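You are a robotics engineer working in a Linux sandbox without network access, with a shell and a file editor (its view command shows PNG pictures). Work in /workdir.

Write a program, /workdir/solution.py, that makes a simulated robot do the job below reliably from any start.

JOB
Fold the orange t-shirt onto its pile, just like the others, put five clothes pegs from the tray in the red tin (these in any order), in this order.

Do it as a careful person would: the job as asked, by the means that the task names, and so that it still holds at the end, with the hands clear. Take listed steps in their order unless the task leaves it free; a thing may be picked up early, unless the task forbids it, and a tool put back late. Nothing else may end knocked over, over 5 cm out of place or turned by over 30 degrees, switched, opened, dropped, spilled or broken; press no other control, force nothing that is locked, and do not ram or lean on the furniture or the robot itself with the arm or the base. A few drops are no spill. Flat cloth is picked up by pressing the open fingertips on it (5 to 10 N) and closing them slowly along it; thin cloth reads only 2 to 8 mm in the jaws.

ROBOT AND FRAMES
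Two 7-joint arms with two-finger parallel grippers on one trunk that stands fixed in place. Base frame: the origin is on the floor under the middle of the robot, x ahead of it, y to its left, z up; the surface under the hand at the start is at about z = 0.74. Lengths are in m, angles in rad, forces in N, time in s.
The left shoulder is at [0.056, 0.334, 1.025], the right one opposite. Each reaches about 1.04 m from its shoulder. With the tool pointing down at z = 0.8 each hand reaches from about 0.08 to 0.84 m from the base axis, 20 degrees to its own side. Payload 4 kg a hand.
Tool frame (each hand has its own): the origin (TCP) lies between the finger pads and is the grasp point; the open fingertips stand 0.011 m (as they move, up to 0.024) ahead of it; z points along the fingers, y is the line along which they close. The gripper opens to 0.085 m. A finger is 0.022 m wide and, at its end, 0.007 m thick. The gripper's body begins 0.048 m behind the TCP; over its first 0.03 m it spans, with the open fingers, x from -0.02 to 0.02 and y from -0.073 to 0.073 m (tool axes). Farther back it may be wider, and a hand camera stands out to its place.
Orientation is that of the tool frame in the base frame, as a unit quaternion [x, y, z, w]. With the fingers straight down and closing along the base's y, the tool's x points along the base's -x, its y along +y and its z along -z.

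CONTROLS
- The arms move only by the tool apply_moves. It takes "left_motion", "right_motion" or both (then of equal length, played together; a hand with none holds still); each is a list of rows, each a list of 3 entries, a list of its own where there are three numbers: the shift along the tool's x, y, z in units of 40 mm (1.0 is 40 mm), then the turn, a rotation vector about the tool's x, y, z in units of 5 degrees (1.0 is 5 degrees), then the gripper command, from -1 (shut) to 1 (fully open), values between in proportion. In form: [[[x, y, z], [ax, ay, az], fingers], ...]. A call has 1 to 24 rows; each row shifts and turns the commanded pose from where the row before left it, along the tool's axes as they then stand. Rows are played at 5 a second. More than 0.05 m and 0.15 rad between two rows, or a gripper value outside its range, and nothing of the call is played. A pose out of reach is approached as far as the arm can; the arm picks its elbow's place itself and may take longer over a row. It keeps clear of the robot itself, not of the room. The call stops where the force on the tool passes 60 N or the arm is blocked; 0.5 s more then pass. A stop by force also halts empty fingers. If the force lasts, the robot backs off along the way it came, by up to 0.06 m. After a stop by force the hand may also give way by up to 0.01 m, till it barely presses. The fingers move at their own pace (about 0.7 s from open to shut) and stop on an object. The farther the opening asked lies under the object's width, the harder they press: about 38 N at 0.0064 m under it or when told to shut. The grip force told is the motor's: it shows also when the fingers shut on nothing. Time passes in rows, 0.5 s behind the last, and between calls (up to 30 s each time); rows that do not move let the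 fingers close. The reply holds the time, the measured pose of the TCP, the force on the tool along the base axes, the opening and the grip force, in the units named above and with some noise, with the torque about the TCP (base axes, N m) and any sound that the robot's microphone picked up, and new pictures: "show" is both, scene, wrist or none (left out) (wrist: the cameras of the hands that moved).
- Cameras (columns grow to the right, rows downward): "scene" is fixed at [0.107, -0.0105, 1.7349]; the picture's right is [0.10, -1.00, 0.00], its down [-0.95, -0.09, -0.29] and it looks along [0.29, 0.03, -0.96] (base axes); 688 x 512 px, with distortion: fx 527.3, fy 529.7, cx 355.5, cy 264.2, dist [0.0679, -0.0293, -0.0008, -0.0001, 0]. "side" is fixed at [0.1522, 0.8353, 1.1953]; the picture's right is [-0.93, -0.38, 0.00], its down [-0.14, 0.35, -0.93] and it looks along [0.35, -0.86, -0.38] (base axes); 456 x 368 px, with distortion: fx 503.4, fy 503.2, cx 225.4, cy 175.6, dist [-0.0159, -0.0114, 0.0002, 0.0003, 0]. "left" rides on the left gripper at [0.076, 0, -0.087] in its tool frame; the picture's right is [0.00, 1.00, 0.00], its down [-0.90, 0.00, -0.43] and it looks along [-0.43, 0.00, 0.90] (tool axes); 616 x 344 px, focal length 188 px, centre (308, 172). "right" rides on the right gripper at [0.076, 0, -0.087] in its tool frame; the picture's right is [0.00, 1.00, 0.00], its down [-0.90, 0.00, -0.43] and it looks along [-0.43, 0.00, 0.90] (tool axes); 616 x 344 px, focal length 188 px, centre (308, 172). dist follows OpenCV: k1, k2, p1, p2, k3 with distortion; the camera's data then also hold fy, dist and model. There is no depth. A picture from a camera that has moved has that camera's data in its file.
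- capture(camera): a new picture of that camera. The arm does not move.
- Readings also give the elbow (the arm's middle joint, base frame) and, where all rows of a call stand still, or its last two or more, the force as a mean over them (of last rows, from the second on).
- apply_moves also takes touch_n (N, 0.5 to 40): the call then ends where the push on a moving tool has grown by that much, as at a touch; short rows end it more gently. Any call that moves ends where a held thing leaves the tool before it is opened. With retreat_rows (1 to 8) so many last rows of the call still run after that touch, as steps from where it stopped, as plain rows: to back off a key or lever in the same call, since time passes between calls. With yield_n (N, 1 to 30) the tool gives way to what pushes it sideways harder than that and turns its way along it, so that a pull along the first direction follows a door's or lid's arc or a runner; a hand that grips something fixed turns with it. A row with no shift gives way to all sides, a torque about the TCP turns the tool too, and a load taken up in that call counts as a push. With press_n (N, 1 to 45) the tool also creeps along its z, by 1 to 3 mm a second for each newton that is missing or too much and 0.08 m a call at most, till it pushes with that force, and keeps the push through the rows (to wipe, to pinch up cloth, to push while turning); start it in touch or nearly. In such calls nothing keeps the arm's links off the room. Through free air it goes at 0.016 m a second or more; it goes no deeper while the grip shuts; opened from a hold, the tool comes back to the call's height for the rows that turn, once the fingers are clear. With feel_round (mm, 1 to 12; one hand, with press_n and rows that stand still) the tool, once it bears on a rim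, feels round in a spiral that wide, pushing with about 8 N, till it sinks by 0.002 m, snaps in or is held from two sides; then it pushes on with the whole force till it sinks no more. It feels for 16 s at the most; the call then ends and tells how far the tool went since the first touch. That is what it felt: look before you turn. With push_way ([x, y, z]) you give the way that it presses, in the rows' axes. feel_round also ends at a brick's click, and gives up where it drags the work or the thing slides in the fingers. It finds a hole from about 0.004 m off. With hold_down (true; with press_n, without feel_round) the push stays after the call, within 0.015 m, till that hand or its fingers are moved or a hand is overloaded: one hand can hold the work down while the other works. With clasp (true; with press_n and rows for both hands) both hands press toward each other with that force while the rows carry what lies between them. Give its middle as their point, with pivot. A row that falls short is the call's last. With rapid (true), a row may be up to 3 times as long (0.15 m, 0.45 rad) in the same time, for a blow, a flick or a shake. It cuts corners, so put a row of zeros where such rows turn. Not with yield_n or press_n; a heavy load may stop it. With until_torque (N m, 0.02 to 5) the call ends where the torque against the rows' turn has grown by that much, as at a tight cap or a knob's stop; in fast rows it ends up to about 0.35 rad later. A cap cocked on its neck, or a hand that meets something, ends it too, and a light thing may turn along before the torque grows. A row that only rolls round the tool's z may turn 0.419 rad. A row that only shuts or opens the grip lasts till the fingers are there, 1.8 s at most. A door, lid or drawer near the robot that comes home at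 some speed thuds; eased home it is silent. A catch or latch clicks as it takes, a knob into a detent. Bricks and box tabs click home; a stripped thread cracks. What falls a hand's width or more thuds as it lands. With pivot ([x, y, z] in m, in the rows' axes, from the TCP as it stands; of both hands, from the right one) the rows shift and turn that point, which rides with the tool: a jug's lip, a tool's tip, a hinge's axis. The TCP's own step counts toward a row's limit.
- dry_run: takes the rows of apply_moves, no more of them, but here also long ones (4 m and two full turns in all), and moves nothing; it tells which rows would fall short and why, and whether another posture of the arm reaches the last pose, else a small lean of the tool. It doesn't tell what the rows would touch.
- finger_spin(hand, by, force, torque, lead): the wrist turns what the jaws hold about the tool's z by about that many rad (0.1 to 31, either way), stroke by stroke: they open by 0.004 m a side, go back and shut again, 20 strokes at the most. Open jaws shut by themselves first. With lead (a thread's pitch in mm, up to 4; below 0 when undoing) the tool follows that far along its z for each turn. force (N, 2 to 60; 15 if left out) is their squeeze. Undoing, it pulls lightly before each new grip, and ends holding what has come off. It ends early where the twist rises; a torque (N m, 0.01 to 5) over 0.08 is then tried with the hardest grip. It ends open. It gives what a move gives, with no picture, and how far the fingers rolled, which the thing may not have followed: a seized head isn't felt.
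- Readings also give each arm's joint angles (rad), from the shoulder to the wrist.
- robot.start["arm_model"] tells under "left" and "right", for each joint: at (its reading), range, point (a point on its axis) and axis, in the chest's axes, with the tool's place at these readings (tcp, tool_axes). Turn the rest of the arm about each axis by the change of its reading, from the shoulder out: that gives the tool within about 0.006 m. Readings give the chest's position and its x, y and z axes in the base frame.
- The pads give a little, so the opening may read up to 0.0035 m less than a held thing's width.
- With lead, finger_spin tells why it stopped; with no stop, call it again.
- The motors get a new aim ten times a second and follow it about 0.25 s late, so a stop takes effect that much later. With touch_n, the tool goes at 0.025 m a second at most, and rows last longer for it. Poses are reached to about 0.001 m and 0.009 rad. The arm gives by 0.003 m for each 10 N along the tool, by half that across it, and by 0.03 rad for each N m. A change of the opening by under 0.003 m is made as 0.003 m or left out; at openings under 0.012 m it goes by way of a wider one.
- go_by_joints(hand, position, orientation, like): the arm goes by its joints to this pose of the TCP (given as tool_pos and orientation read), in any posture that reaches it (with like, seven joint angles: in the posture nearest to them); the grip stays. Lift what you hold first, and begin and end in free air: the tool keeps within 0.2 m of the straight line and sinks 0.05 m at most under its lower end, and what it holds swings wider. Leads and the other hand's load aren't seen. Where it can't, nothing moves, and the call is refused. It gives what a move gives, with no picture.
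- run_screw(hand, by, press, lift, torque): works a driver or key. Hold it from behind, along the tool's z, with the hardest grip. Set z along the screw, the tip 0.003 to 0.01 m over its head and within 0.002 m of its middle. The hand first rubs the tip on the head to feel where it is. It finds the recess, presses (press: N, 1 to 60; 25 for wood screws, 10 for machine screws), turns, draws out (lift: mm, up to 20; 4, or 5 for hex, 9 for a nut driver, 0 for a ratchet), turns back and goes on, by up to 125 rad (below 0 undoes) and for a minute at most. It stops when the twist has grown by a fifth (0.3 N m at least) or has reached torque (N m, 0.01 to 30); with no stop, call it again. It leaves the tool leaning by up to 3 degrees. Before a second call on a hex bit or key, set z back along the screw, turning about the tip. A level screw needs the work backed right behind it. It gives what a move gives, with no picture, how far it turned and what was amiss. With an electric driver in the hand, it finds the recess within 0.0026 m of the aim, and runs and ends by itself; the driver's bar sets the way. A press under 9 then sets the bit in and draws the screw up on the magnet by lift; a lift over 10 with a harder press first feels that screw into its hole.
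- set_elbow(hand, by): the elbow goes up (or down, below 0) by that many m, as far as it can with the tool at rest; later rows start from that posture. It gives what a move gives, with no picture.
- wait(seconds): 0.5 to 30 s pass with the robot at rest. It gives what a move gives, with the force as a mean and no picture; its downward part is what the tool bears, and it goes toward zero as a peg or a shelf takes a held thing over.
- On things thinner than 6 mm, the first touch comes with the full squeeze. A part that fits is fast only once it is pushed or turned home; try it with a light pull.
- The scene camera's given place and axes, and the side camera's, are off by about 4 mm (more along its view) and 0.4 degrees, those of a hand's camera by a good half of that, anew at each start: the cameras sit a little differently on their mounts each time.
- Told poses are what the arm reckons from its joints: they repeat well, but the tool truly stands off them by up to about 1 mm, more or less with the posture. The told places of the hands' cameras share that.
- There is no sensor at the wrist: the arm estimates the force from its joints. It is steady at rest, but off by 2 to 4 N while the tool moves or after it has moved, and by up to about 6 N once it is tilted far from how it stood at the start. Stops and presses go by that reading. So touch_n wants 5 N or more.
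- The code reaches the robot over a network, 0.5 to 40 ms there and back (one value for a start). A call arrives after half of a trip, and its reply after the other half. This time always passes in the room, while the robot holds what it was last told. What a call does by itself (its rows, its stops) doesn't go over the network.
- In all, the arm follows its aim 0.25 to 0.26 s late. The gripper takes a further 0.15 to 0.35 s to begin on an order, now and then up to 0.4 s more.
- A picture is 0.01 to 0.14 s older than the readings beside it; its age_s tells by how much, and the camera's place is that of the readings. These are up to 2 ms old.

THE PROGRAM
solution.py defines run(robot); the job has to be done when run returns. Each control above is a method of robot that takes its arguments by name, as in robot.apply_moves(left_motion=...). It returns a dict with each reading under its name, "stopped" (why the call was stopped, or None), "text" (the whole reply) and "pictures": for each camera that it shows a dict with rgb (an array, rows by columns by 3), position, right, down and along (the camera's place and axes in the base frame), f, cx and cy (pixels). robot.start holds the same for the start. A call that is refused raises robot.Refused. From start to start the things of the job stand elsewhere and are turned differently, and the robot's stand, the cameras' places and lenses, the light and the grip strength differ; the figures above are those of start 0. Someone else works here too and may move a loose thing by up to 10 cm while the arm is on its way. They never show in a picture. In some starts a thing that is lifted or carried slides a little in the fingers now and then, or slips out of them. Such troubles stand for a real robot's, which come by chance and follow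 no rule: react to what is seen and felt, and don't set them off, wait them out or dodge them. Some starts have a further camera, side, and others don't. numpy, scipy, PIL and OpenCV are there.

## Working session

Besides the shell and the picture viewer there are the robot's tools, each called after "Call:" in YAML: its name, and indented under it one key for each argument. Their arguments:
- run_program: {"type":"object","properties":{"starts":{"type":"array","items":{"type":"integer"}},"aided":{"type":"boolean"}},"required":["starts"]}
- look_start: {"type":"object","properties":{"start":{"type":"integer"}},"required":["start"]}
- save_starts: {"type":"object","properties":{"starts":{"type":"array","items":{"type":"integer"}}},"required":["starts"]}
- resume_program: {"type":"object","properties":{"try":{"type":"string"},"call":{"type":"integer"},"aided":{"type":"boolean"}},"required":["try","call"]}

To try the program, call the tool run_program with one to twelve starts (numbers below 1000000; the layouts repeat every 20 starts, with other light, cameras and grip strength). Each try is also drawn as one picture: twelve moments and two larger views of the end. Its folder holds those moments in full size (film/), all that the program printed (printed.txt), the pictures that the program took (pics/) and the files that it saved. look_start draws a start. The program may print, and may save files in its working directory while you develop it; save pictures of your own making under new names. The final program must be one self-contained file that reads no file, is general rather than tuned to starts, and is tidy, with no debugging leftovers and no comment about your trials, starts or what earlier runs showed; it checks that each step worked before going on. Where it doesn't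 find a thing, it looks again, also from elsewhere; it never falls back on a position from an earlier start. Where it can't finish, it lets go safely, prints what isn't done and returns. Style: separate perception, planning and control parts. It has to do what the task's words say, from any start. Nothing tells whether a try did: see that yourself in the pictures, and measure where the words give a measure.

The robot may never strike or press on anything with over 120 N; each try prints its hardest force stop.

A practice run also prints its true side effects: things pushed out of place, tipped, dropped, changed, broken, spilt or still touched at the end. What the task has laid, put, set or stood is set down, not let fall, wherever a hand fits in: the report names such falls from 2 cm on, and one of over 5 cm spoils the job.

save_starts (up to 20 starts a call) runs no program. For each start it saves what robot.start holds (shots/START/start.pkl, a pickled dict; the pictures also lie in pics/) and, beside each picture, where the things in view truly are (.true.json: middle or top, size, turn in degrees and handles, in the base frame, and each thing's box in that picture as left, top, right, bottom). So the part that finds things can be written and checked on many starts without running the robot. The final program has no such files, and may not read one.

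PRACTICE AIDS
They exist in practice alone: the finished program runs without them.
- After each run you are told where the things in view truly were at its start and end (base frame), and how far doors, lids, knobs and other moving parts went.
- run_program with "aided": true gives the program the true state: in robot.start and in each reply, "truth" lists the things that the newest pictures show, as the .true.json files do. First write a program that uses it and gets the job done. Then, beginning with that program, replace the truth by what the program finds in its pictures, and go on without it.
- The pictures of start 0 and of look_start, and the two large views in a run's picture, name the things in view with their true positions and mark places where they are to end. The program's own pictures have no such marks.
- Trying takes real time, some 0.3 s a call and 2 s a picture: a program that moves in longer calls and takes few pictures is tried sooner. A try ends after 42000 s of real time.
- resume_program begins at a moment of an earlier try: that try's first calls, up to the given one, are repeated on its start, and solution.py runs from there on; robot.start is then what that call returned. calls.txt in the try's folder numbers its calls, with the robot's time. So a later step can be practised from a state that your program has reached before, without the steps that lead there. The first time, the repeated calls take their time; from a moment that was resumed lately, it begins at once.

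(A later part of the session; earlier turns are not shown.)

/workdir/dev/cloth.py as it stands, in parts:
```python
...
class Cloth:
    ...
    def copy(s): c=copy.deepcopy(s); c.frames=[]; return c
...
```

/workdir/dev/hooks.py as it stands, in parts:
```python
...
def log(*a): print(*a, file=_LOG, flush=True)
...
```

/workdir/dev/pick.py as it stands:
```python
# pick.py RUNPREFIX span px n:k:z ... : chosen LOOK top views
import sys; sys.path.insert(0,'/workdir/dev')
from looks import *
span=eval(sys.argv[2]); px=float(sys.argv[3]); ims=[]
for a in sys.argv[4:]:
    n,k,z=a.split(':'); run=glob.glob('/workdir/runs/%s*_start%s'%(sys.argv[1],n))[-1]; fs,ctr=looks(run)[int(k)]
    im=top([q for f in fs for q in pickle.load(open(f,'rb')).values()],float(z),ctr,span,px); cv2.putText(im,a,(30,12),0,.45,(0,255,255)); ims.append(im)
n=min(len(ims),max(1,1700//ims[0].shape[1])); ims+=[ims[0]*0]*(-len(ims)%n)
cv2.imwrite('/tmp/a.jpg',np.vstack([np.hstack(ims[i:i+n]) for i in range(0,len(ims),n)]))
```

```bash
cd /workdir; ls runs/015_start60 | head -80; for n in 60 65 62 63; do echo == $n; grep -n -v '^view\|^pegs\|^   pegs\|^   tin' runs/015_start$n/log.txt | cut -c1-330 | sed -n 1,42p | grep -v 'truth' | tail -22; done
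```

```text
calls.txt
film
film.png
log.txt
pics
printed.txt
snap_00_look.pkl
snap_01_look.pkl
snap_02_look.pkl
snap_03_look.pkl
snap_04_look.pkl
snap_05_look.pkl
snap_06_look.pkl
snap_07_look.pkl
snap_08_look.pkl
snap_09_pinch.pkl
snap_10_down.pkl
snap_11_look.pkl
snap_12_look.pkl
snap_13_look.pkl
snap_14_pinch.pkl
snap_15_down.pkl
snap_16_look.pkl
snap_17_look.pkl
snap_18_look.pkl
snap_19_pinch.pkl
snap_20_down.pkl
snap_21_look.pkl
snap_22_look.pkl
snap_23_look.pkl
snap_24_look.pkl
snap_25_look.pkl
snap_26_look.pkl
snap_27_pinch.pkl
snap_28_down.pkl
snap_29_look.pkl
snap_30_look.pkl
snap_31_look.pkl
snap_32_pinch.pkl
snap_33_down.pkl
snap_34_look.pkl
snap_35_look.pkl
snap_36_look.pkl
snap_37_peg.pkl
snap_38_peg.pkl
snap_39_peg.pkl
snap_40_peg.pkl
snap_41_peg.pkl
snap_42_peg.pkl
snap_43_peg.pkl
snap_44_peg.pkl
snap_45_peg.pkl
snap_46_peg.pkl
snap_47_peg.pkl
snap_48_peg.pkl
snap_49_peg.pkl
snap_50_peg.pkl
snap_51_peg.pkl
snap_52_peg.pkl
solution.py
== 60
21:pinch        t=50.7 real=156 | l [0.241, 0.035, 0.74] F=[0.9, 2.3, 0.7] w=0.0505 g=0 q=[0.8, 0.6, -0.3, 2.2, 0.4, 0.4, 0.1] | r [0.748, 0.164, 0.747] F=[0.2, 1.6, 0.5] w=0.0505 g=0 q=[0.7, 1.3, -0.0, 0.4, 0.2, 1.0, -0.4]
22:pinch        t=53.9 real=415 | l [0.265, 0.036, 0.742] F=[-1.8, 1.6, 8.5] w=0.0027 g=39 q=[0.7, 0.6, -0.3, 2.2, 0.4, 0.4, 0.2] | r [0.76, 0.143, 0.745] F=[-1.5, 3.2, 7.2] w=0.0015 g=38 q=[0.6, 1.3, -0.0, 0.5, 0.2, 0.9, -0.4]
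24:fold_side    t=58.0 real=735 | l [0.265, -0.1, 0.751] F=[0.4, 1.8, 1.8] w=0.0027 g=39 q=[0.9, 0.8, -0.3, 1.7, 0.4, 0.7, 0.1] | r [0.756, -0.238, 0.747] F=[0.2, -0.1, 2.0] w=0.0015 g=38 q=[0.1, 1.3, -0.1, 0.6, 0.1, 1.3, 0.2]
26:let_go       t=61.1 real=896 | l [0.265, -0.161, 0.751] F=[0.3, 2.4, 1.3] w=0.0348 g=0 q=[1.0, 0.9, -0.3, 1.5, 0.4, 0.8, 0.1] | r [0.754, -0.282, 0.748] F=[0.2, 0.4, -0.6] w=0.0348 g=0 q=[0.0, 1.2, -0.1, 0.6, 0.1, 1.3, 0.2]
27:lift_off     t=63.1 real=921 | l [0.265, -0.162, 0.861] F=[0.8, 1.7, 0.6] w=0.0348 g=0 q=[1.0, 0.7, -0.4, 1.4, 0.3, 1.1, 0.2] | r [0.755, -0.284, 0.857] F=[0.1, 0.4, -0.4] w=0.0348 g=0 q=[0.0, 1.1, -0.1, 0.5, 0.1, 1.5, 0.3]
31:LOOK mid [ 0.577 -0.311] yaw -0.5 0.698 x 0.519 flanks 0.253 -0.137 area 0.2788 hidden 0.00
33:pinch        t=78.5 real=1003 | l [0.238, -0.43, 0.749] F=[1.7, 0.1, 0.9] w=0.0505 g=0 q=[1.0, 1.1, -0.4, 1.4, 0.2, -0.1, 0.3] | r [0.751, -0.555, 0.742] F=[0.3, -0.3, -0.3] w=0.0500 g=0 q=[-0.2, 1.3, 0.6, 0.5, -0.6, 1.3, 0.1]
34:pinch        t=81.7 real=1179 | l [0.263, -0.436, 0.748] F=[2.1, 0.6, 6.7] w=0.0032 g=39 q=[1.0, 1.1, -0.4, 1.4, 0.2, -0.1, 0.3] | r [0.757, -0.532, 0.742] F=[-1.0, -3.1, 7.7] w=0.0053 g=4 q=[-0.1, 1.3, 0.6, 0.6, -0.6, 1.3, 0.1]
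36:fold_side    t=85.6 real=1493 | l [0.265, -0.288, 0.76] F=[2.1, 1.8, 1.5] w=0.0032 g=39 q=[0.8, 1.0, -0.5, 1.9, 0.2, -0.3, 0.4] | r [0.761, -0.168, 0.763] F=[-1.0, -0.4, 0.0] w=0.0053 g=4 q=[0.3, 1.3, 0.6, 0.5, -0.6, 1.4, -0.4]
38:let_go       t=88.2 real=1659 | l [0.264, -0.23, 0.759] F=[0.8, 1.5, 0.4] w=0.0352 g=0 q=[0.7, 0.9, -0.5, 2.1, 0.3, -0.4, 0.4] | r [0.762, -0.119, 0.765] F=[-1.3, 0.3, 0.3] w=0.0352 g=0 q=[0.4, 1.3, 0.6, 0.5, -0.6, 1.4, -0.5]
39:lift_off     t=90.1 real=1796 | l [0.265, -0.174, 0.845] F=[2.7, 1.7, 0.0] w=0.0352 g=0 q=[0.4, 0.7, -0.6, 2.2, 0.4, -0.3, 0.3] | r [0.756, -0.121, 0.873] F=[-0.4, 0.9, 0.5] w=0.0352 g=0 q=[0.4, 1.2, 0.6, 0.3, -0.5, 1.6, -0.5]
43:     JOINTS right t=102.7 [-0.0, -0.4, 0.0, 1.7, -0.0, 1.3, 0.0] [-0.0, -0.4, 0.0, 1.7, -0.0, 1.3, 0.0] None
44:LOOK mid [ 0.576 -0.189] yaw 0.5 0.698 x 0.274 flanks 0.129 -0.117 area 0.1668 hidden 0.00
46:pinch        t=107.8 real=2142 | l [0.883, -0.087, 0.751] F=[2.0, 1.1, 0.6] w=0.0505 g=0 q=[0.3, 1.5, -0.9, 0.3, 0.7, 0.7, 0.4] | r [0.892, -0.234, 0.75] F=[0.4, 0.8, -1.2] w=0.0505 g=0 q=[-0.0, 1.5, -0.0, 0.2, -0.3, 1.2, 0.9]
47:pinch        t=111.0 real=2422 | l [0.87, -0.103, 0.75] F=[2.1, 5.0, 6.7] w=0.0035 g=39 q=[0.3, 1.5, -0.9, 0.5, 0.7, 0.7, 0.3] | r [0.876, -0.222, 0.747] F=[2.0, -0.9, 5.4] w=0.0060 g=5 q=[0.0, 1.3, -0.1, 0.5, -0.3, 1.0, 0.9]
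49:fold_across  t=119.9 real=3453 | l [0.263, -0.099, 0.771] F=[2.8, 2.4, 2.8] w=0.0035 g=39 q=[0.5, 0.8, -0.4, 2.3, 0.6, -0.3, 0.7] | r [0.253, -0.217, 0.773] F=[1.0, -0.1, -2.0] w=0.0040 g=39 q=[-1.1, 1.1, -0.7, 2.4, -0.1, 0.5, 2.7]
50:fold_across  t=120.7 real=3512 | l [0.263, -0.102, 0.771] F=[2.2, 1.3, 0.9] w=0.0035 g=39 q=[0.5, 0.8, -0.4, 2.3, 0.6, -0.3, 0.7] | r [0.253, -0.217, 0.775] F=[0.6, -0.4, -2.2] w=0.0040 g=39 q=[-1.0, 1.1, -0.7, 2.4, -0.1, 0.5, 2.7]
52:let_go       t=122.7 real=3631 | l [0.263, -0.102, 0.771] F=[1.9, 1.3, 1.0] w=0.0355 g=0 q=[0.5, 0.8, -0.4, 2.3, 0.6, -0.3, 0.7] | r [0.253, -0.217, 0.775] F=[-0.1, -0.4, -2.2] w=0.0348 g=0 q=[-1.0, 1.1, -0.7, 2.4, -0.1, 0.5, 2.7]
53:lift_off     t=123.9 real=3697 | l [0.268, -0.052, 0.865] F=[1.4, 4.4, 0.8] w=0.0355 g=0 q=[-0.1, 0.6, -1.0, 2.3, 0.8, 0.0, 0.6] | r [0.266, -0.278, 0.854] F=[0.5, 0.4, -3.8] w=0.0348 g=0 q=[-1.2, 0.8, -0.8, 2.2, -0.1, 0.9, 2.7]
55:     JOINTS left t=132.2 [0.1, 0.0, -0.2, 1.7, -0.0, 1.2, 0.3] [0.0, 0.0, -0.2, 1.7, -0.0, 1.2, 0.3] None
56:     JOINTS right t=137.9 [0.3, 0.1, -0.1, 1.9, 0.3, 0.8, -0.6] [0.3, 0.1, -0.1, 1.9, 0.3, 0.8, -0.6] None
59:LOOK mid [ 0.399 -0.187] yaw 3.0 0.374 x 0.279 flanks 0.136 -0.134 area 0.0903 hidden 0.00
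== 65
21:pinch        t=48.9 real=138 | l [0.242, 0.034, 0.739] F=[0.6, -1.4, -0.2] w=0.0504 g=0 q=[0.8, 0.6, -0.3, 2.2, 0.6, 0.4, -0.0] | r [0.753, 0.155, 0.746] F=[-1.0, 1.3, 2.2] w=0.0504 g=0 q=[0.6, 1.4, -0.1, 0.4, 0.2, 1.0, -0.4]
22:pinch        t=52.0 real=376 | l [0.265, 0.033, 0.742] F=[-3.0, -0.2, 7.2] w=0.0027 g=25 q=[0.7, 0.7, -0.4, 2.1, 0.6, 0.4, 0.1] | r [0.761, 0.134, 0.745] F=[-0.9, 3.8, 5.8] w=0.0057 g=4 q=[0.6, 1.3, -0.1, 0.5, 0.2, 0.9, -0.4]
24:fold_side    t=56.0 real=724 | l [0.266, -0.102, 0.752] F=[0.0, 0.0, 0.6] w=0.0027 g=24 q=[0.9, 0.8, -0.4, 1.7, 0.5, 0.7, 0.0] | r [0.758, -0.231, 0.752] F=[-3.4, 2.2, 3.4] w=0.0027 g=24 q=[0.1, 1.3, -0.2, 0.6, 0.2, 1.3, 0.2]
26:let_go       t=59.3 real=908 | l [0.265, -0.164, 0.75] F=[-0.9, -0.1, -1.4] w=0.0349 g=0 q=[0.9, 0.9, -0.4, 1.5, 0.4, 0.8, 0.0] | r [0.758, -0.278, 0.749] F=[-1.4, 1.3, 2.5] w=0.0349 g=0 q=[0.0, 1.2, -0.2, 0.6, 0.2, 1.3, 0.2]
27:lift_off     t=61.2 real=953 | l [0.265, -0.164, 0.86] F=[-1.2, -0.8, -1.0] w=0.0349 g=0 q=[0.9, 0.7, -0.5, 1.4, 0.4, 1.1, 0.1] | r [0.758, -0.279, 0.858] F=[-0.6, 2.4, 1.1] w=0.0349 g=0 q=[0.0, 1.2, -0.2, 0.4, 0.1, 1.6, 0.2]
31:LOOK mid [ 0.574 -0.31 ] yaw -0.6 0.696 x 0.520 flanks 0.254 -0.138 area 0.2781 hidden 0.00
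33:pinch        t=75.5 real=1029 | l [0.245, -0.432, 0.748] F=[-0.3, -1.1, 1.7] w=0.0504 g=1 q=[1.0, 1.1, -0.3, 1.4, 0.2, -0.1, 0.2] | r [0.749, -0.555, 0.742] F=[-1.5, 1.9, 1.8] w=0.0504 g=0 q=[-0.2, 1.3, 0.6, 0.5, -0.5, 1.4, 0.1]
34:pinch        t=78.7 real=1215 | l [0.266, -0.438, 0.749] F=[-1.1, 0.0, 7.7] w=0.0053 g=4 q=[1.0, 1.1, -0.4, 1.4, 0.3, -0.0, 0.3] | r [0.754, -0.53, 0.742] F=[-2.0, -0.9, 8.9] w=0.0053 g=2 q=[-0.2, 1.3, 0.6, 0.5, -0.5, 1.4, 0.1]
36:fold_side    t=82.5 real=1525 | l [0.269, -0.284, 0.758] F=[-0.1, -2.7, 0.2] w=0.0048 g=3 q=[0.8, 0.9, -0.4, 1.9, 0.3, -0.3, 0.3] | r [0.757, -0.165, 0.766] F=[-1.2, 1.8, 2.5] w=0.0053 g=3 q=[0.3, 1.3, 0.5, 0.5, -0.5, 1.4, -0.4]
38:let_go       t=84.8 real=1678 | l [0.267, -0.226, 0.76] F=[0.8, -1.2, 0.9] w=0.0349 g=0 q=[0.7, 0.9, -0.4, 2.1, 0.4, -0.4, 0.3] | r [0.757, -0.117, 0.763] F=[-1.2, 0.7, 1.0] w=0.0353 g=0 q=[0.4, 1.3, 0.5, 0.5, -0.5, 1.4, -0.5]
39:lift_off     t=86.7 real=1826 | l [0.268, -0.17, 0.846] F=[0.2, -0.3, 0.0] w=0.0349 g=0 q=[0.5, 0.7, -0.6, 2.2, 0.5, -0.3, 0.2] | r [0.752, -0.119, 0.873] F=[-2.2, 1.5, 0.2] w=0.0353 g=0 q=[0.4, 1.2, 0.5, 0.4, -0.5, 1.6, -0.6]
43:     JOINTS right t=100.2 [-0.0, -0.4, 0.0, 1.7, -0.0, 1.3, 0.0] [-0.0, -0.4, 0.0, 1.7, -0.0, 1.3, 0.1] None
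44:LOOK mid [ 0.571 -0.195] yaw 0.2 0.694 x 0.285 flanks 0.135 -0.134 area 0.1801 hidden 0.00
46:pinch        t=105.2 real=2101 | l [0.875, -0.086, 0.749] F=[-1.6, -0.5, -0.3] w=0.0504 g=0 q=[0.3, 1.5, -0.9, 0.3, 0.7, 0.8, 0.3] | r [0.9, -0.267, 0.75] F=[-1.3, 1.0, -0.6] w=0.0504 g=0 q=[-0.1, 1.4, -0.0, 0.2, -0.4, 1.2, 0.9]
47:pinch        t=108.3 real=2397 | l [0.862, -0.103, 0.749] F=[-0.5, 0.8, 6.7] w=0.0048 g=2 q=[0.3, 1.5, -0.9, 0.4, 0.7, 0.7, 0.3] | r [0.883, -0.249, 0.748] F=[0.1, -1.8, 5.7] w=0.0053 g=3 q=[-0.1, 1.3, -0.0, 0.5, -0.4, 1.0, 1.0]
49:fold_across  t=116.0 real=3655 | l [0.263, -0.093, 0.774] F=[1.0, -1.4, -0.3] w=0.0036 g=24 q=[0.5, 0.8, -0.4, 2.3, 0.7, -0.4, 0.7] | r [0.238, -0.257, 0.774] F=[-3.0, 2.4, 1.0] w=0.0032 g=25 q=[-1.2, 1.0, -0.7, 2.4, 0.0, 0.6, 2.7]
50:fold_across  t=116.7 real=3782 | l [0.263, -0.093, 0.772] F=[1.3, -1.2, -0.1] w=0.0036 g=25 q=[0.5, 0.8, -0.4, 2.3, 0.7, -0.4, 0.7] | r [0.239, -0.258, 0.774] F=[-2.9, 1.9, 1.6] w=0.0032 g=25 q=[-1.2, 1.0, -0.7, 2.4, -0.0, 0.6, 2.7]
52:let_go       t=118.8 real=4097 | l [0.263, -0.093, 0.772] F=[0.9, -1.1, -0.2] w=0.0357 g=0 q=[0.5, 0.8, -0.4, 2.3, 0.7, -0.4, 0.7] | r [0.239, -0.258, 0.774] F=[-3.1, 1.9, 0.2] w=0.0353 g=0 q=[-1.2, 1.0, -0.7, 2.4, 0.0, 0.6, 2.7]
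53:lift_off     t=120.0 real=4162 | l [0.268, -0.044, 0.865] F=[0.0, -1.1, -0.5] w=0.0357 g=0 q=[-0.1, 0.6, -1.1, 2.3, 0.9, 0.0, 0.5] | r [0.252, -0.317, 0.857] F=[-3.4, 2.7, 0.0] w=0.0357 g=0 q=[-1.4, 0.8, -0.8, 2.2, -0.1, 1.0, 2.7]
55:     JOINTS left t=128.5 [0.1, 0.0, -0.2, 1.7, -0.0, 1.2, 0.3] [-0.0, 0.0, -0.3, 1.7, -0.0, 1.2, 0.3] None
56:     JOINTS right t=134.3 [0.3, 0.1, -0.1, 1.9, 0.3, 0.8, -0.6] [0.2, 0.1, -0.2, 1.9, 0.3, 0.8, -0.6] None
59:LOOK mid [ 0.398 -0.193] yaw 1.0 0.370 x 0.284 flanks 0.140 -0.137 area 0.0933 hidden 0.00
== 62
20:pinch        t=50.0 real=196 | l [0.243, 0.03, 0.741] F=[0.5, -0.1, 0.8] w=0.0505 g=0 q=[0.9, 0.6, -0.2, 2.2, 0.3, 0.4, 0.2] | r [0.752, 0.161, 0.746] F=[0.5, -1.9, -0.2] w=0.0505 g=0 q=[0.6, 1.4, -0.1, 0.4, 0.2, 1.0, -0.4]
21:pinch        t=53.1 real=420 | l [0.264, 0.031, 0.742] F=[-2.6, 0.1, 6.8] w=0.0035 g=5 q=[0.8, 0.6, -0.2, 2.1, 0.4, 0.4, 0.3] | r [0.762, 0.14, 0.746] F=[-3.4, 0.2, 5.8] w=0.0025 g=45 q=[0.6, 1.3, -0.1, 0.5, 0.2, 0.9, -0.4]
23:fold_side    t=57.0 real=736 | l [0.266, -0.103, 0.751] F=[-0.2, -0.8, 0.2] w=0.0025 g=44 q=[1.0, 0.8, -0.3, 1.7, 0.3, 0.7, 0.2] | r [0.758, -0.236, 0.751] F=[-1.1, -0.9, 1.9] w=0.0025 g=44 q=[0.1, 1.3, -0.2, 0.5, 0.2, 1.4, 0.2]
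25:let_go       t=59.4 real=865 | l [0.265, -0.163, 0.751] F=[-0.4, 0.2, -2.4] w=0.0355 g=0 q=[1.0, 0.9, -0.3, 1.5, 0.3, 0.8, 0.2] | r [0.759, -0.282, 0.747] F=[-1.1, -0.3, -0.6] w=0.0352 g=0 q=[0.0, 1.2, -0.2, 0.6, 0.2, 1.3, 0.2]
26:lift_off     t=61.3 real=909 | l [0.266, -0.164, 0.86] F=[-0.2, 0.2, -2.4] w=0.0355 g=0 q=[1.0, 0.7, -0.3, 1.4, 0.2, 1.1, 0.2] | r [0.759, -0.282, 0.857] F=[-0.4, -1.2, -0.2] w=0.0352 g=0 q=[0.0, 1.2, -0.2, 0.4, 0.1, 1.6, 0.2]
30:LOOK mid [ 0.578 -0.309] yaw -0.9 0.699 x 0.520 flanks 0.253 -0.138 area 0.2793 hidden 0.00
32:pinch        t=76.2 real=981 | l [0.24, -0.429, 0.75] F=[0.1, -2.4, -0.2] w=0.0505 g=0 q=[1.0, 1.1, -0.4, 1.4, 0.1, -0.1, 0.4] | r [0.752, -0.556, 0.743] F=[0.6, 0.3, 0.1] w=0.0505 g=0 q=[-0.2, 1.3, 0.5, 0.5, -0.5, 1.3, 0.1]
33:pinch        t=79.8 real=1189 | l [0.265, -0.436, 0.749] F=[-1.5, 1.6, 8.0] w=0.0032 g=44 q=[1.0, 1.1, -0.4, 1.4, 0.1, -0.0, 0.4] | r [0.76, -0.53, 0.743] F=[0.6, -3.8, 7.3] w=0.0040 g=44 q=[-0.2, 1.3, 0.5, 0.5, -0.5, 1.3, 0.1]
35:fold_side    t=83.8 real=1511 | l [0.265, -0.297, 0.758] F=[1.0, -1.1, -0.3] w=0.0032 g=45 q=[0.8, 1.0, -0.5, 1.9, 0.2, -0.3, 0.5] | r [0.758, -0.17, 0.762] F=[-1.1, -1.2, 1.1] w=0.0040 g=45 q=[0.3, 1.3, 0.5, 0.6, -0.5, 1.4, -0.4]
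37:let_go       t=87.0 real=1759 | l [0.264, -0.239, 0.758] F=[0.2, -1.3, -0.3] w=0.0352 g=0 q=[0.7, 0.9, -0.5, 2.0, 0.2, -0.4, 0.5] | r [0.761, -0.122, 0.764] F=[0.7, -0.3, 0.9] w=0.0348 g=0 q=[0.4, 1.3, 0.5, 0.5, -0.5, 1.4, -0.5]
38:lift_off     t=88.2 real=1851 | l [0.265, -0.182, 0.844] F=[1.0, -1.3, -1.8] w=0.0352 g=0 q=[0.5, 0.7, -0.7, 2.2, 0.3, -0.3, 0.4] | r [0.756, -0.125, 0.874] F=[0.5, -0.5, 0.2] w=0.0348 g=0 q=[0.4, 1.2, 0.5, 0.3, -0.5, 1.6, -0.5]
42:     JOINTS right t=100.7 [-0.0, -0.4, 0.0, 1.7, -0.0, 1.3, 0.1] [-0.0, -0.4, 0.0, 1.7, -0.0, 1.3, 0.1] None
43:LOOK mid [ 0.578 -0.197] yaw -0.4 0.697 x 0.288 flanks 0.138 -0.140 area 0.1892 hidden 0.00
45:pinch        t=105.8 real=1980 | l [0.881, -0.079, 0.749] F=[2.5, -2.1, -1.4] w=0.0505 g=0 q=[0.3, 1.5, -0.8, 0.4, 0.6, 0.7, 0.4] | r [0.883, -0.318, 0.747] F=[-0.4, -2.4, 0.4] w=0.0505 g=0 q=[-0.1, 1.5, 0.0, 0.1, -0.4, 1.3, 1.0]
46:pinch        t=108.9 real=2281 | l [0.867, -0.1, 0.749] F=[3.2, 1.0, 5.3] w=0.0035 g=35 q=[0.3, 1.5, -0.8, 0.5, 0.7, 0.7, 0.3] | r [0.868, -0.301, 0.748] F=[1.7, -2.3, 5.4] w=0.0040 g=6 q=[-0.1, 1.3, -0.0, 0.5, -0.4, 1.1, 1.0]
48:fold_across  t=117.6 real=3273 | l [0.271, -0.099, 0.767] F=[2.7, 1.2, 0.2] w=0.0035 g=34 q=[1.3, 0.7, 0.0, 2.4, -0.3, -0.5, 0.2] | r [0.266, -0.297, 0.773] F=[-1.6, -2.3, 1.0] w=0.0040 g=6 q=[-1.4, 1.1, -0.7, 2.4, -0.1, 0.5, 2.7]
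49:fold_across  t=118.3 real=3355 | l [0.268, -0.101, 0.768] F=[3.7, -0.4, -0.3] w=0.0035 g=34 q=[1.3, 0.7, 0.0, 2.4, -0.3, -0.5, 0.2] | r [0.266, -0.3, 0.774] F=[-0.5, -0.8, 0.3] w=0.0040 g=5 q=[-1.4, 1.1, -0.7, 2.4, -0.1, 0.5, 2.7]
51:let_go       t=120.6 real=3544 | l [0.268, -0.101, 0.768] F=[1.4, 0.0, -0.6] w=0.0355 g=0 q=[1.3, 0.7, 0.0, 2.4, -0.3, -0.5, 0.1] | r [0.266, -0.3, 0.774] F=[-0.7, -0.9, 0.1] w=0.0348 g=0 q=[-1.4, 1.1, -0.7, 2.4, -0.1, 0.5, 2.7]
52:lift_off     t=121.9 real=3614 | l [0.24, -0.063, 0.863] F=[1.5, -0.5, -0.3] w=0.0355 g=0 q=[1.5, 0.3, 0.3, 2.5, -0.5, -0.2, 0.3] | r [0.258, -0.361, 0.854] F=[-1.1, -1.7, -0.3] w=0.0348 g=0 q=[-1.6, 0.8, -0.8, 2.2, -0.1, 0.9, 2.7]
54:     JOINTS left t=133.2 [0.1, 0.0, -0.2, 1.7, -0.0, 1.2, 0.3] [1.9, -0.0, 1.7, 1.8, -0.0, 1.2, 0.3] None
55:     JOINTS right t=139.3 [0.3, 0.1, -0.1, 1.8, 0.3, 0.8, -0.6] [0.3, 0.1, -0.1, 1.8, 0.3, 0.8, -0.6] None
57:     JOINTS left t=146.2 [0.1, 0.0, -0.2, 1.7, -0.0, 1.2, 0.3] [1.9, -0.0, 1.6, 1.8, -0.0, 1.2, 0.3] None
== 63
20:pinch        t=49.8 real=152 | l [0.291, -0.02, 0.743] F=[0.7, 1.0, -0.9] w=0.0504 g=0 q=[0.8, 0.7, -0.2, 1.9, 0.3, 0.5, 0.3] | r [0.805, 0.109, 0.748] F=[0.2, -0.8, 1.7] w=0.0504 g=0 q=[0.6, 1.3, 0.1, 0.5, 0.1, 0.9, -0.3]
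21:pinch        t=52.9 real=365 | l [0.317, -0.019, 0.742] F=[-3.1, -0.2, 8.9] w=0.0029 g=35 q=[0.8, 0.7, -0.2, 1.9, 0.3, 0.6, 0.4] | r [0.817, 0.089, 0.747] F=[-1.7, 0.4, 7.3] w=0.0043 g=4 q=[0.5, 1.3, 0.0, 0.5, 0.1, 0.8, -0.2]
23:fold_side    t=56.6 real=680 | l [0.317, -0.151, 0.751] F=[0.7, -0.5, 0.6] w=0.0025 g=35 q=[0.9, 0.9, -0.3, 1.5, 0.3, 0.8, 0.3] | r [0.812, -0.288, 0.753] F=[-0.6, 0.9, 1.1] w=0.0043 g=4 q=[0.1, 1.3, -0.0, 0.5, 0.0, 1.2, 0.3]
25:let_go       t=59.8 real=873 | l [0.317, -0.212, 0.75] F=[-2.2, 0.0, 0.1] w=0.0356 g=0 q=[1.0, 1.0, -0.3, 1.2, 0.3, 1.0, 0.3] | r [0.811, -0.334, 0.75] F=[0.4, 0.4, -0.5] w=0.0356 g=0 q=[-0.0, 1.3, -0.0, 0.5, 0.0, 1.2, 0.4]
26:lift_off     t=61.6 real=919 | l [0.317, -0.213, 0.858] F=[-1.4, 0.9, 0.0] w=0.0356 g=0 q=[1.0, 0.9, -0.3, 1.1, 0.2, 1.2, 0.3] | r [0.802, -0.335, 0.858] F=[-0.1, -0.2, 1.2] w=0.0356 g=0 q=[-0.0, 1.2, -0.0, 0.4, 0.0, 1.5, 0.4]
30:LOOK mid [ 0.631 -0.366] yaw -0.4 0.698 x 0.522 flanks 0.254 -0.136 area 0.2784 hidden 0.00
32:pinch        t=76.1 real=972 | l [0.289, -0.485, 0.749] F=[0.5, 0.2, -1.7] w=0.0504 g=0 q=[1.0, 1.2, -0.4, 1.1, 0.1, 0.1, 0.5] | r [0.805, -0.608, 0.745] F=[-0.2, -0.9, -0.7] w=0.0500 g=0 q=[-0.2, 1.3, 0.6, 0.5, -0.6, 1.1, 0.2]
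33:pinch        t=79.2 real=1121 | l [0.317, -0.49, 0.75] F=[-3.4, 2.3, 6.9] w=0.0040 g=5 q=[1.0, 1.2, -0.5, 1.0, 0.1, 0.2, 0.5] | r [0.81, -0.59, 0.745] F=[-2.2, -2.8, 7.2] w=0.0025 g=35 q=[-0.2, 1.3, 0.6, 0.5, -0.6, 1.1, 0.1]
35:fold_side    t=83.7 real=1444 | l [0.318, -0.342, 0.756] F=[-0.4, -0.6, 0.2] w=0.0022 g=35 q=[0.7, 1.1, -0.6, 1.6, 0.2, -0.1, 0.6] | r [0.81, -0.221, 0.765] F=[0.3, -0.9, 0.5] w=0.0025 g=35 q=[0.3, 1.3, 0.5, 0.5, -0.6, 1.3, -0.3]
37:let_go       t=86.2 real=1582 | l [0.318, -0.285, 0.759] F=[-1.1, 0.2, -0.3] w=0.0353 g=0 q=[0.6, 1.0, -0.6, 1.8, 0.2, -0.2, 0.6] | r [0.814, -0.172, 0.766] F=[0.1, -2.4, -1.0] w=0.0353 g=0 q=[0.3, 1.3, 0.5, 0.5, -0.5, 1.3, -0.4]
38:lift_off     t=87.4 real=1610 | l [0.317, -0.229, 0.845] F=[0.0, -0.5, -1.9] w=0.0353 g=0 q=[0.4, 0.8, -0.7, 1.9, 0.2, -0.1, 0.6] | r [0.801, -0.175, 0.876] F=[-0.7, -0.3, -0.6] w=0.0353 g=0 q=[0.3, 1.2, 0.5, 0.4, -0.5, 1.4, -0.4]
42:     JOINTS right t=99.5 [-0.1, -0.2, 0.1, 1.6, -0.1, 1.3, 0.3] [-0.1, -0.2, 0.1, 1.6, -0.1, 1.3, 0.3] None
43:LOOK mid [ 0.63  -0.256] yaw 0.3 0.695 x 0.298 flanks 0.142 -0.145 area 0.1957 hidden 0.00
45:shove        t=103.7 real=1692 | l [0.362, -0.259, 0.75] F=[0.1, -0.1, -1.0] w=0.0000 g=27 q=[0.7, 1.0, -0.6, 1.3, 0.6, 0.7, 0.2]
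46:shove        t=105.0 real=1774 | l [0.363, -0.259, 0.744] F=[-0.8, 0.5, 5.6] w=0.0000 g=27 q=[0.7, 1.1, -0.6, 1.3, 0.6, 0.7, 0.2]
47:shove        t=105.9 real=1841 | l [0.327, -0.258, 0.745] F=[3.0, 0.7, 5.1] w=0.0000 g=27 q=[0.8, 1.0, -0.6, 1.4, 0.6, 0.7, 0.1]
48:lift_off     t=107.2 real=1904 | l [0.324, -0.235, 0.848] F=[0.3, 0.3, -0.8] w=0.0000 g=27 q=[0.7, 0.8, -0.7, 1.4, 0.5, 0.8, 0.1]
52:LOOK mid [ 0.601 -0.257] yaw 0.3 0.698 x 0.296 flanks 0.143 -0.143 area 0.1944 hidden 0.00
54:pinch        t=121.6 real=2069 | l [0.911, -0.144, 0.757] F=[1.4, 0.6, -1.3] w=0.0500 g=0 q=[0.3, 1.6, -0.7, 0.4, 0.3, 0.4, 0.6] | r [0.9, -0.374, 0.748] F=[1.1, -0.9, 1.7] w=0.0504 g=0 q=[-0.2, 1.5, 0.4, 0.1, -0.9, 1.3, 1.2]
55:pinch        t=124.7 real=2367 | l [0.898, -0.161, 0.752] F=[2.0, 1.8, 6.7] w=0.0036 g=35 q=[0.3, 1.5, -0.7, 0.5, 0.3, 0.3, 0.5] | r [0.885, -0.361, 0.75] F=[0.6, -3.6, 5.6] w=0.0032 g=35 q=[-0.2, 1.4, 0.3, 0.5, -0.9, 1.1, 1.3]
57:fold_across  t=133.7 real=3405 | l [0.282, -0.163, 0.771] F=[0.6, 1.3, 0.4] w=0.0032 g=34 q=[0.5, 0.8, -0.6, 2.1, 0.3, -0.2, 1.0] | r [0.293, -0.361, 0.773] F=[1.4, -2.4, -0.8] w=0.0029 g=34 q=[-1.1, 0.8, -0.5, 2.2, -0.2, 0.7, 2.9]
58:fold_across  t=135.2 real=3562 | l [0.282, -0.162, 0.771] F=[-0.3, 0.6, -1.5] w=0.0032 g=35 q=[0.5, 0.8, -0.6, 2.1, 0.3, -0.2, 1.0] | r [0.292, -0.361, 0.771] F=[2.4, -1.2, -0.8] w=0.0029 g=35 q=[-1.1, 0.8, -0.5, 2.2, -0.2, 0.7, 2.9]
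```

```bash
cd /workdir; python3 dev/pick.py 015 "(.8,.5)" .0016 60:3:.747 65:3:.747 62:3:.747 69:3:.747 63:3:.747
```

```text
(no output)
```

View /tmp/a.jpg

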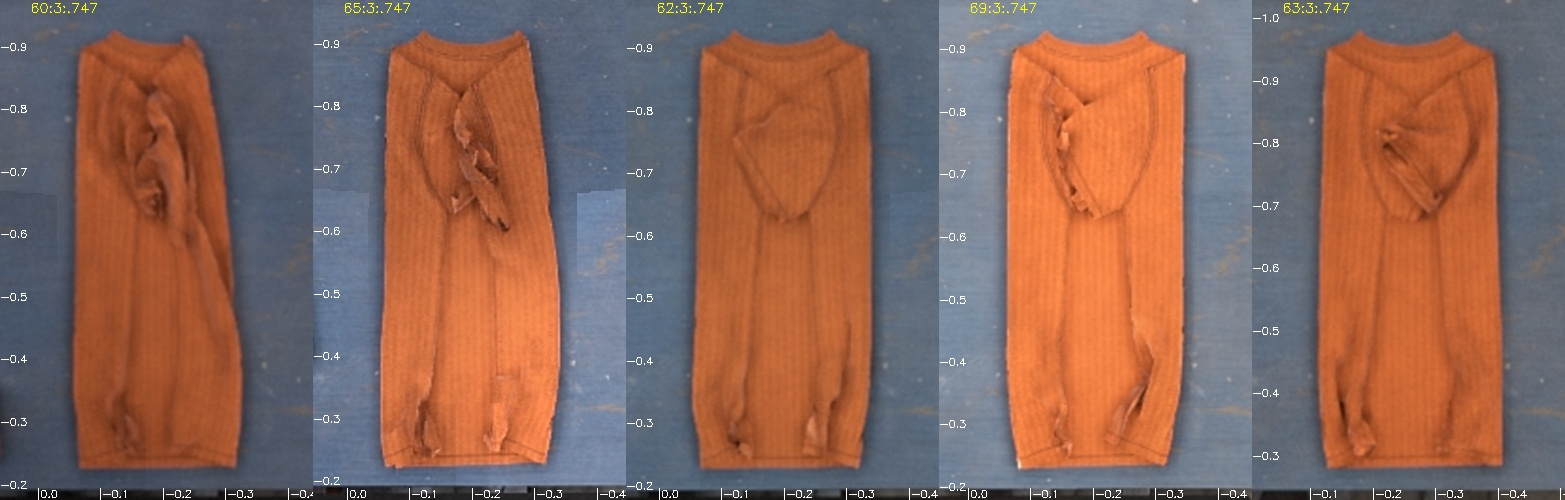

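```bash
cd /workdir; cat > /tmp/v.py <<'E'
import pickle,cv2,numpy as np,sys,glob
rows=[]
for n in sys.argv[1:]:
    r='runs/015_start%s/'%n
    f=sorted(glob.glob(r+'snap_*_down.pkl'))[1]; g=sorted(glob.glob(r+'snap_*_pinch.pkl'))[1]
    d=pickle.load(open(f,'rb')); p=pickle.load(open(g,'rb'))
    ims=[p['right']['rgb'],d['right']['rgb'],cv2.resize(d['scene']['rgb'][60:404,200:688],(488,344))]
    im=np.hstack(ims)[...,::-1].copy(); cv2.putText(im,n,(5,20),0,.7,(0,255,255),2); rows.append(im)
cv2.imwrite('/tmp/a.jpg',np.vstack(rows))
E
python3 /tmp/v.py 60 65 62 69; cat runs/015_start60/calls.txt | sed -n 25,60p | cut -c1-200
```

```text
25 50.7 s apply_moves
26 53.9 s apply_moves
27 53.9 s capture
28 53.9 s capture
29 53.9 s capture
30 58.0 s apply_moves
31 58.0 s capture
32 58.0 s capture
33 58.0 s capture
34 58.1 s capture
35 61.1 s apply_moves
36 63.1 s apply_moves
37 66.9 s apply_moves
38 66.9 s capture
39 70.0 s apply_moves
40 70.0 s capture
41 72.7 s apply_moves
42 72.8 s capture
43 78.5 s apply_moves
44 81.7 s apply_moves
45 81.7 s capture
46 81.7 s capture
47 81.8 s capture
48 85.6 s apply_moves
49 85.6 s capture
50 85.7 s capture
51 85.7 s capture
52 85.7 s capture
53 88.2 s apply_moves
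54 90.1 s apply_moves
55 93.2 s apply_moves
56 93.3 s capture
57 96.3 s apply_moves
58 96.4 s capture
59 98.3 s apply_moves
60 102.7 s go_by_joints
```

View /tmp/a.jpg

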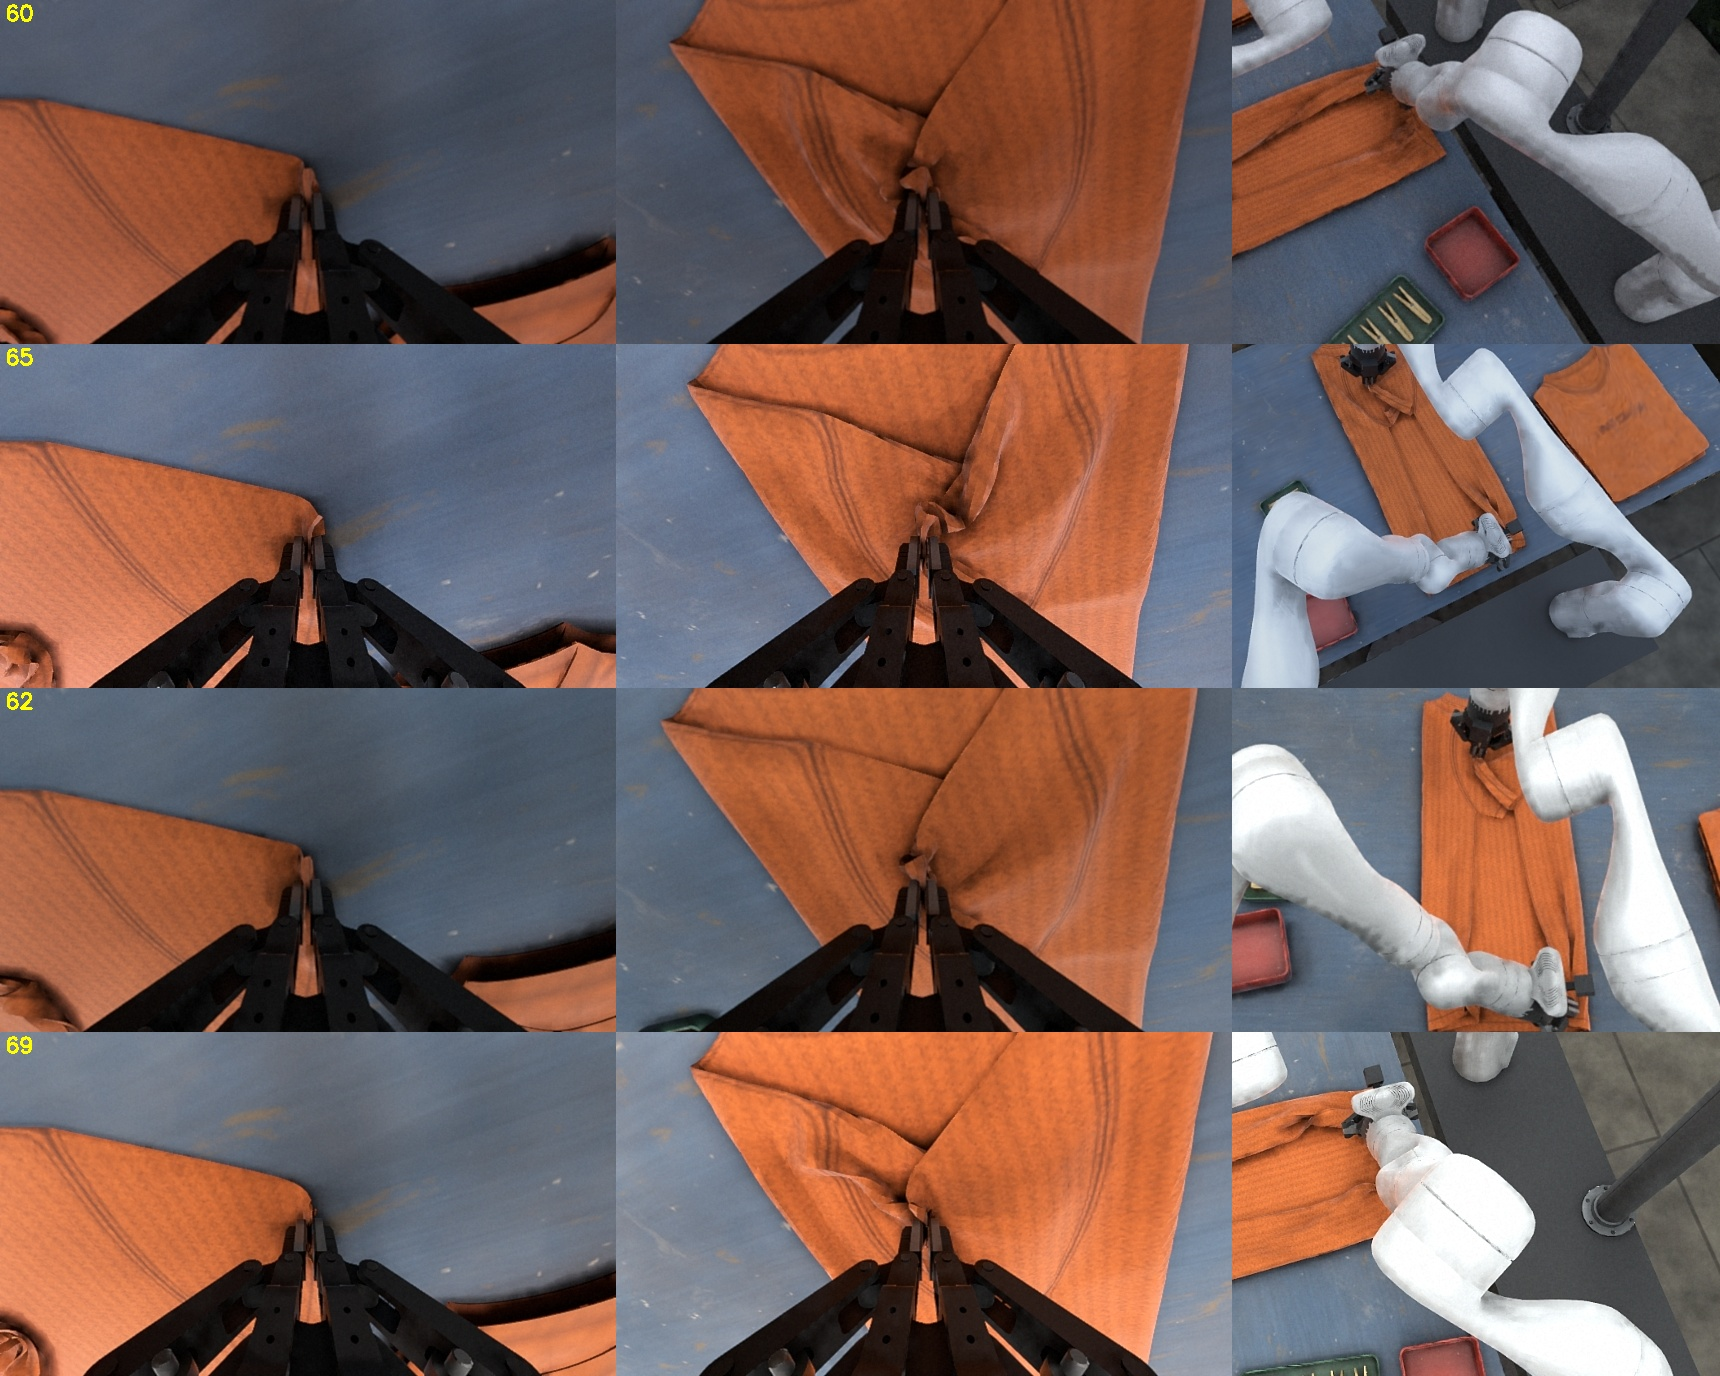

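```bash
cd /workdir; ls runs/015_start60/film runs/015_start65/film | head -40; python3 - <<'E'
import glob,re
for r in sorted(glob.glob('runs/01[025]_*')+glob.glob('runs/009_*')+glob.glob('runs/011_*')):
    try: L=open(r+'/log.txt').read().split('\n')
    except: continue
    o=[]
    for l in L:
        if l.startswith('fold_side'):
            o.append(' '.join('%s:z%s w%s g%s'%(h,z,w[2:],g) for h,z,w,g in re.findall(r'\| (\w) \[\S+ \S+ (\S+)\].*?w=(\S+) g=(\S+)',l)))
    k=[l for l in L if l.startswith('LOOK')]
    if len(k)>3: print(r[5:],o,k[3][k[3].find('yaw'):])
E
```

```text
runs/015_start60/film:
00_0s.png
01_29s.png
02_46s.png
03_63s.png
04_86s.png
05_111s.png
06_128s.png
07_163s.png
08_190s.png
09_233s.png
10_275s.png
11_336s.png

runs/015_start65/film:
00_0s.png
01_27s.png
02_52s.png
03_68s.png
04_90s.png
05_108s.png
06_134s.png
07_170s.png
08_189s.png
09_222s.png
10_279s.png
11_343s.png
009_start0 [] yaw -0.1 0.704 x 0.286 flanks 0.141 -0.139 area 0.1898 hidden 0.00
009_start17 [] yaw -0.6 0.700 x 0.280 flanks 0.136 -0.138 area 0.1838 hidden 0.00
009_start19 [] yaw 0.8 0.701 x 0.292 flanks 0.142 -0.141 area 0.1919 hidden 0.00
009_start3 [] yaw 0.2 0.696 x 0.276 flanks 0.134 -0.133 area 0.1804 hidden 0.00
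009_start6 [] yaw -0.3 0.701 x 0.284 flanks 0.141 -0.140 area 0.1908 hidden 0.00
009_start8 [] yaw -0.6 0.704 x 0.301 flanks 0.143 -0.147 area 0.1985 hidden 0.00
012_start0 [] yaw -0.8 0.703 x 0.290 flanks 0.142 -0.142 area 0.1919 hidden 0.00
012_start13 [] yaw 0.4 0.693 x 0.283 flanks 0.136 -0.138 area 0.1844 hidden 0.00
012_start15 [] yaw -1.2 0.696 x 0.289 flanks 0.139 -0.140 area 0.1876 hidden 0.00
012_start17 [] yaw -0.3 0.699 x 0.281 flanks 0.137 -0.139 area 0.1859 hidden 0.00
012_start19 [] yaw -0.0 0.700 x 0.294 flanks 0.143 -0.143 area 0.1929 hidden 0.00
012_start3 [] yaw -0.1 0.696 x 0.276 flanks 0.134 -0.136 area 0.1811 hidden 0.00
012_start4 [] yaw -0.4 0.698 x 0.284 flanks 0.139 -0.138 area 0.1883 hidden 0.00
012_start6 [] yaw 0.1 0.700 x 0.290 flanks 0.143 -0.136 area 0.1899 hidden 0.00
012_start7 [] yaw 0.2 0.692 x 0.278 flanks 0.136 -0.135 area 0.1834 hidden 0.00
012_start8 [] yaw 0.1 0.702 x 0.292 flanks 0.146 -0.144 area 0.1964 hidden 0.00
015_start60 ['l:z0.751 w0027 g39 r:z0.747 w0015 g38', 'l:z0.76 w0032 g39 r:z0.763 w0053 g4'] yaw 0.5 0.698 x 0.274 flanks 0.129 -0.117 area 0.1668 hidden 0.00
015_start61 ['l:z0.752 w0036 g37 r:z0.754 w0032 g37', 'l:z0.761 w0024 g37 r:z0.767 w0024 g36'] yaw 0.3 0.696 x 0.287 flanks 0.138 -0.142 area 0.1891 hidden 0.00
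015_start62 ['l:z0.751 w0025 g44 r:z0.751 w0025 g44', 'l:z0.758 w0032 g45 r:z0.762 w0040 g45'] yaw -0.4 0.697 x 0.288 flanks 0.138 -0.140 area 0.1892 hidden 0.00
015_start63 ['l:z0.751 w0025 g35 r:z0.753 w0043 g4', 'l:z0.756 w0022 g35 r:z0.765 w0025 g35'] yaw 0.3 0.695 x 0.298 flanks 0.142 -0.145 area 0.1957 hidden 0.00
015_start65 ['l:z0.752 w0027 g24 r:z0.752 w0027 g24', 'l:z0.758 w0048 g3 r:z0.766 w0053 g3'] yaw 0.2 0.694 x 0.285 flanks 0.135 -0.134 area 0.1801 hidden 0.00
015_start68 ['l:z0.754 w0033 g42 r:z0.752 w0029 g42', 'l:z0.76 w0035 g42 r:z0.765 w0033 g42'] yaw -0.6 0.700 x 0.286 flanks 0.142 -0.140 area 0.1889 hidden 0.00
015_start69 ['l:z0.753 w0026 g9 r:z0.751 w0023 g36', 'l:z0.758 w0020 g36 r:z0.763 w0040 g5'] yaw -0.1 0.700 x 0.289 flanks 0.141 -0.141 area 0.1890 hidden 0.00
015_start70 ['l:z0.753 w0027 g21 r:z0.749 w0027 g21', 'l:z0.76 w0020 g21 r:z0.763 w0060 g3'] yaw -1.2 0.702 x 0.296 flanks 0.143 -0.143 area 0.1944 hidden 0.00
015_start74 ['l:z0.752 w0023 g42 r:z0.752 w0017 g42', 'l:z0.761 w0020 g41 r:z0.77 w0023 g42'] yaw -0.3 0.696 x 0.292 flanks 0.141 -0.140 area 0.1915 hidden 0.00
015_start76 ['l:z0.751 w0035 g37 r:z0.753 w0032 g38', 'l:z0.76 w0032 g37 r:z0.764 w0021 g38'] yaw -0.4 0.697 x 0.289 flanks 0.139 -0.141 area 0.1893 hidden 0.00
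015_start77 ['l:z0.753 w0048 g6 r:z0.749 w0048 g5', 'l:z0.758 w0024 g26 r:z0.763 w0032 g26'] yaw 0.5 0.698 x 0.281 flanks 0.137 -0.137 area 0.1862 hidden 0.00
015_start78 ['l:z0.751 w0036 g42 r:z0.754 w0028 g43', 'l:z0.76 w0024 g43 r:z0.77 w0032 g42'] yaw 0.4 0.695 x 0.284 flanks 0.137 -0.136 area 0.1832 hidden 0.00
```

```bash
cd /workdir; python3 - <<'E'
import pickle,cv2,numpy as np,glob
rows=[]
for n in (60,65):
    r='runs/015_start%d/'%n
    fs=sorted(glob.glob(r+'snap_*.pkl')); i=[k for k,f in enumerate(fs) if 'down' in f][1]
    rows.append(np.hstack([pickle.load(open(f,'rb'))['right']['rgb'][...,::-1] for f in fs[i+1:i+4]]))
a=cv2.imread('runs/015_start65/film/04_90s.png'); b=cv2.imread('runs/015_start60/film/04_86s.png'); print(a.shape)
c=np.hstack([a,b]); c=cv2.resize(c,None,fx=1848/c.shape[1],fy=1848/c.shape[1])
cv2.imwrite('/tmp/a.jpg',np.vstack(rows+[c[:,:1848]]))
E
```

```text
(400, 640, 3)
```

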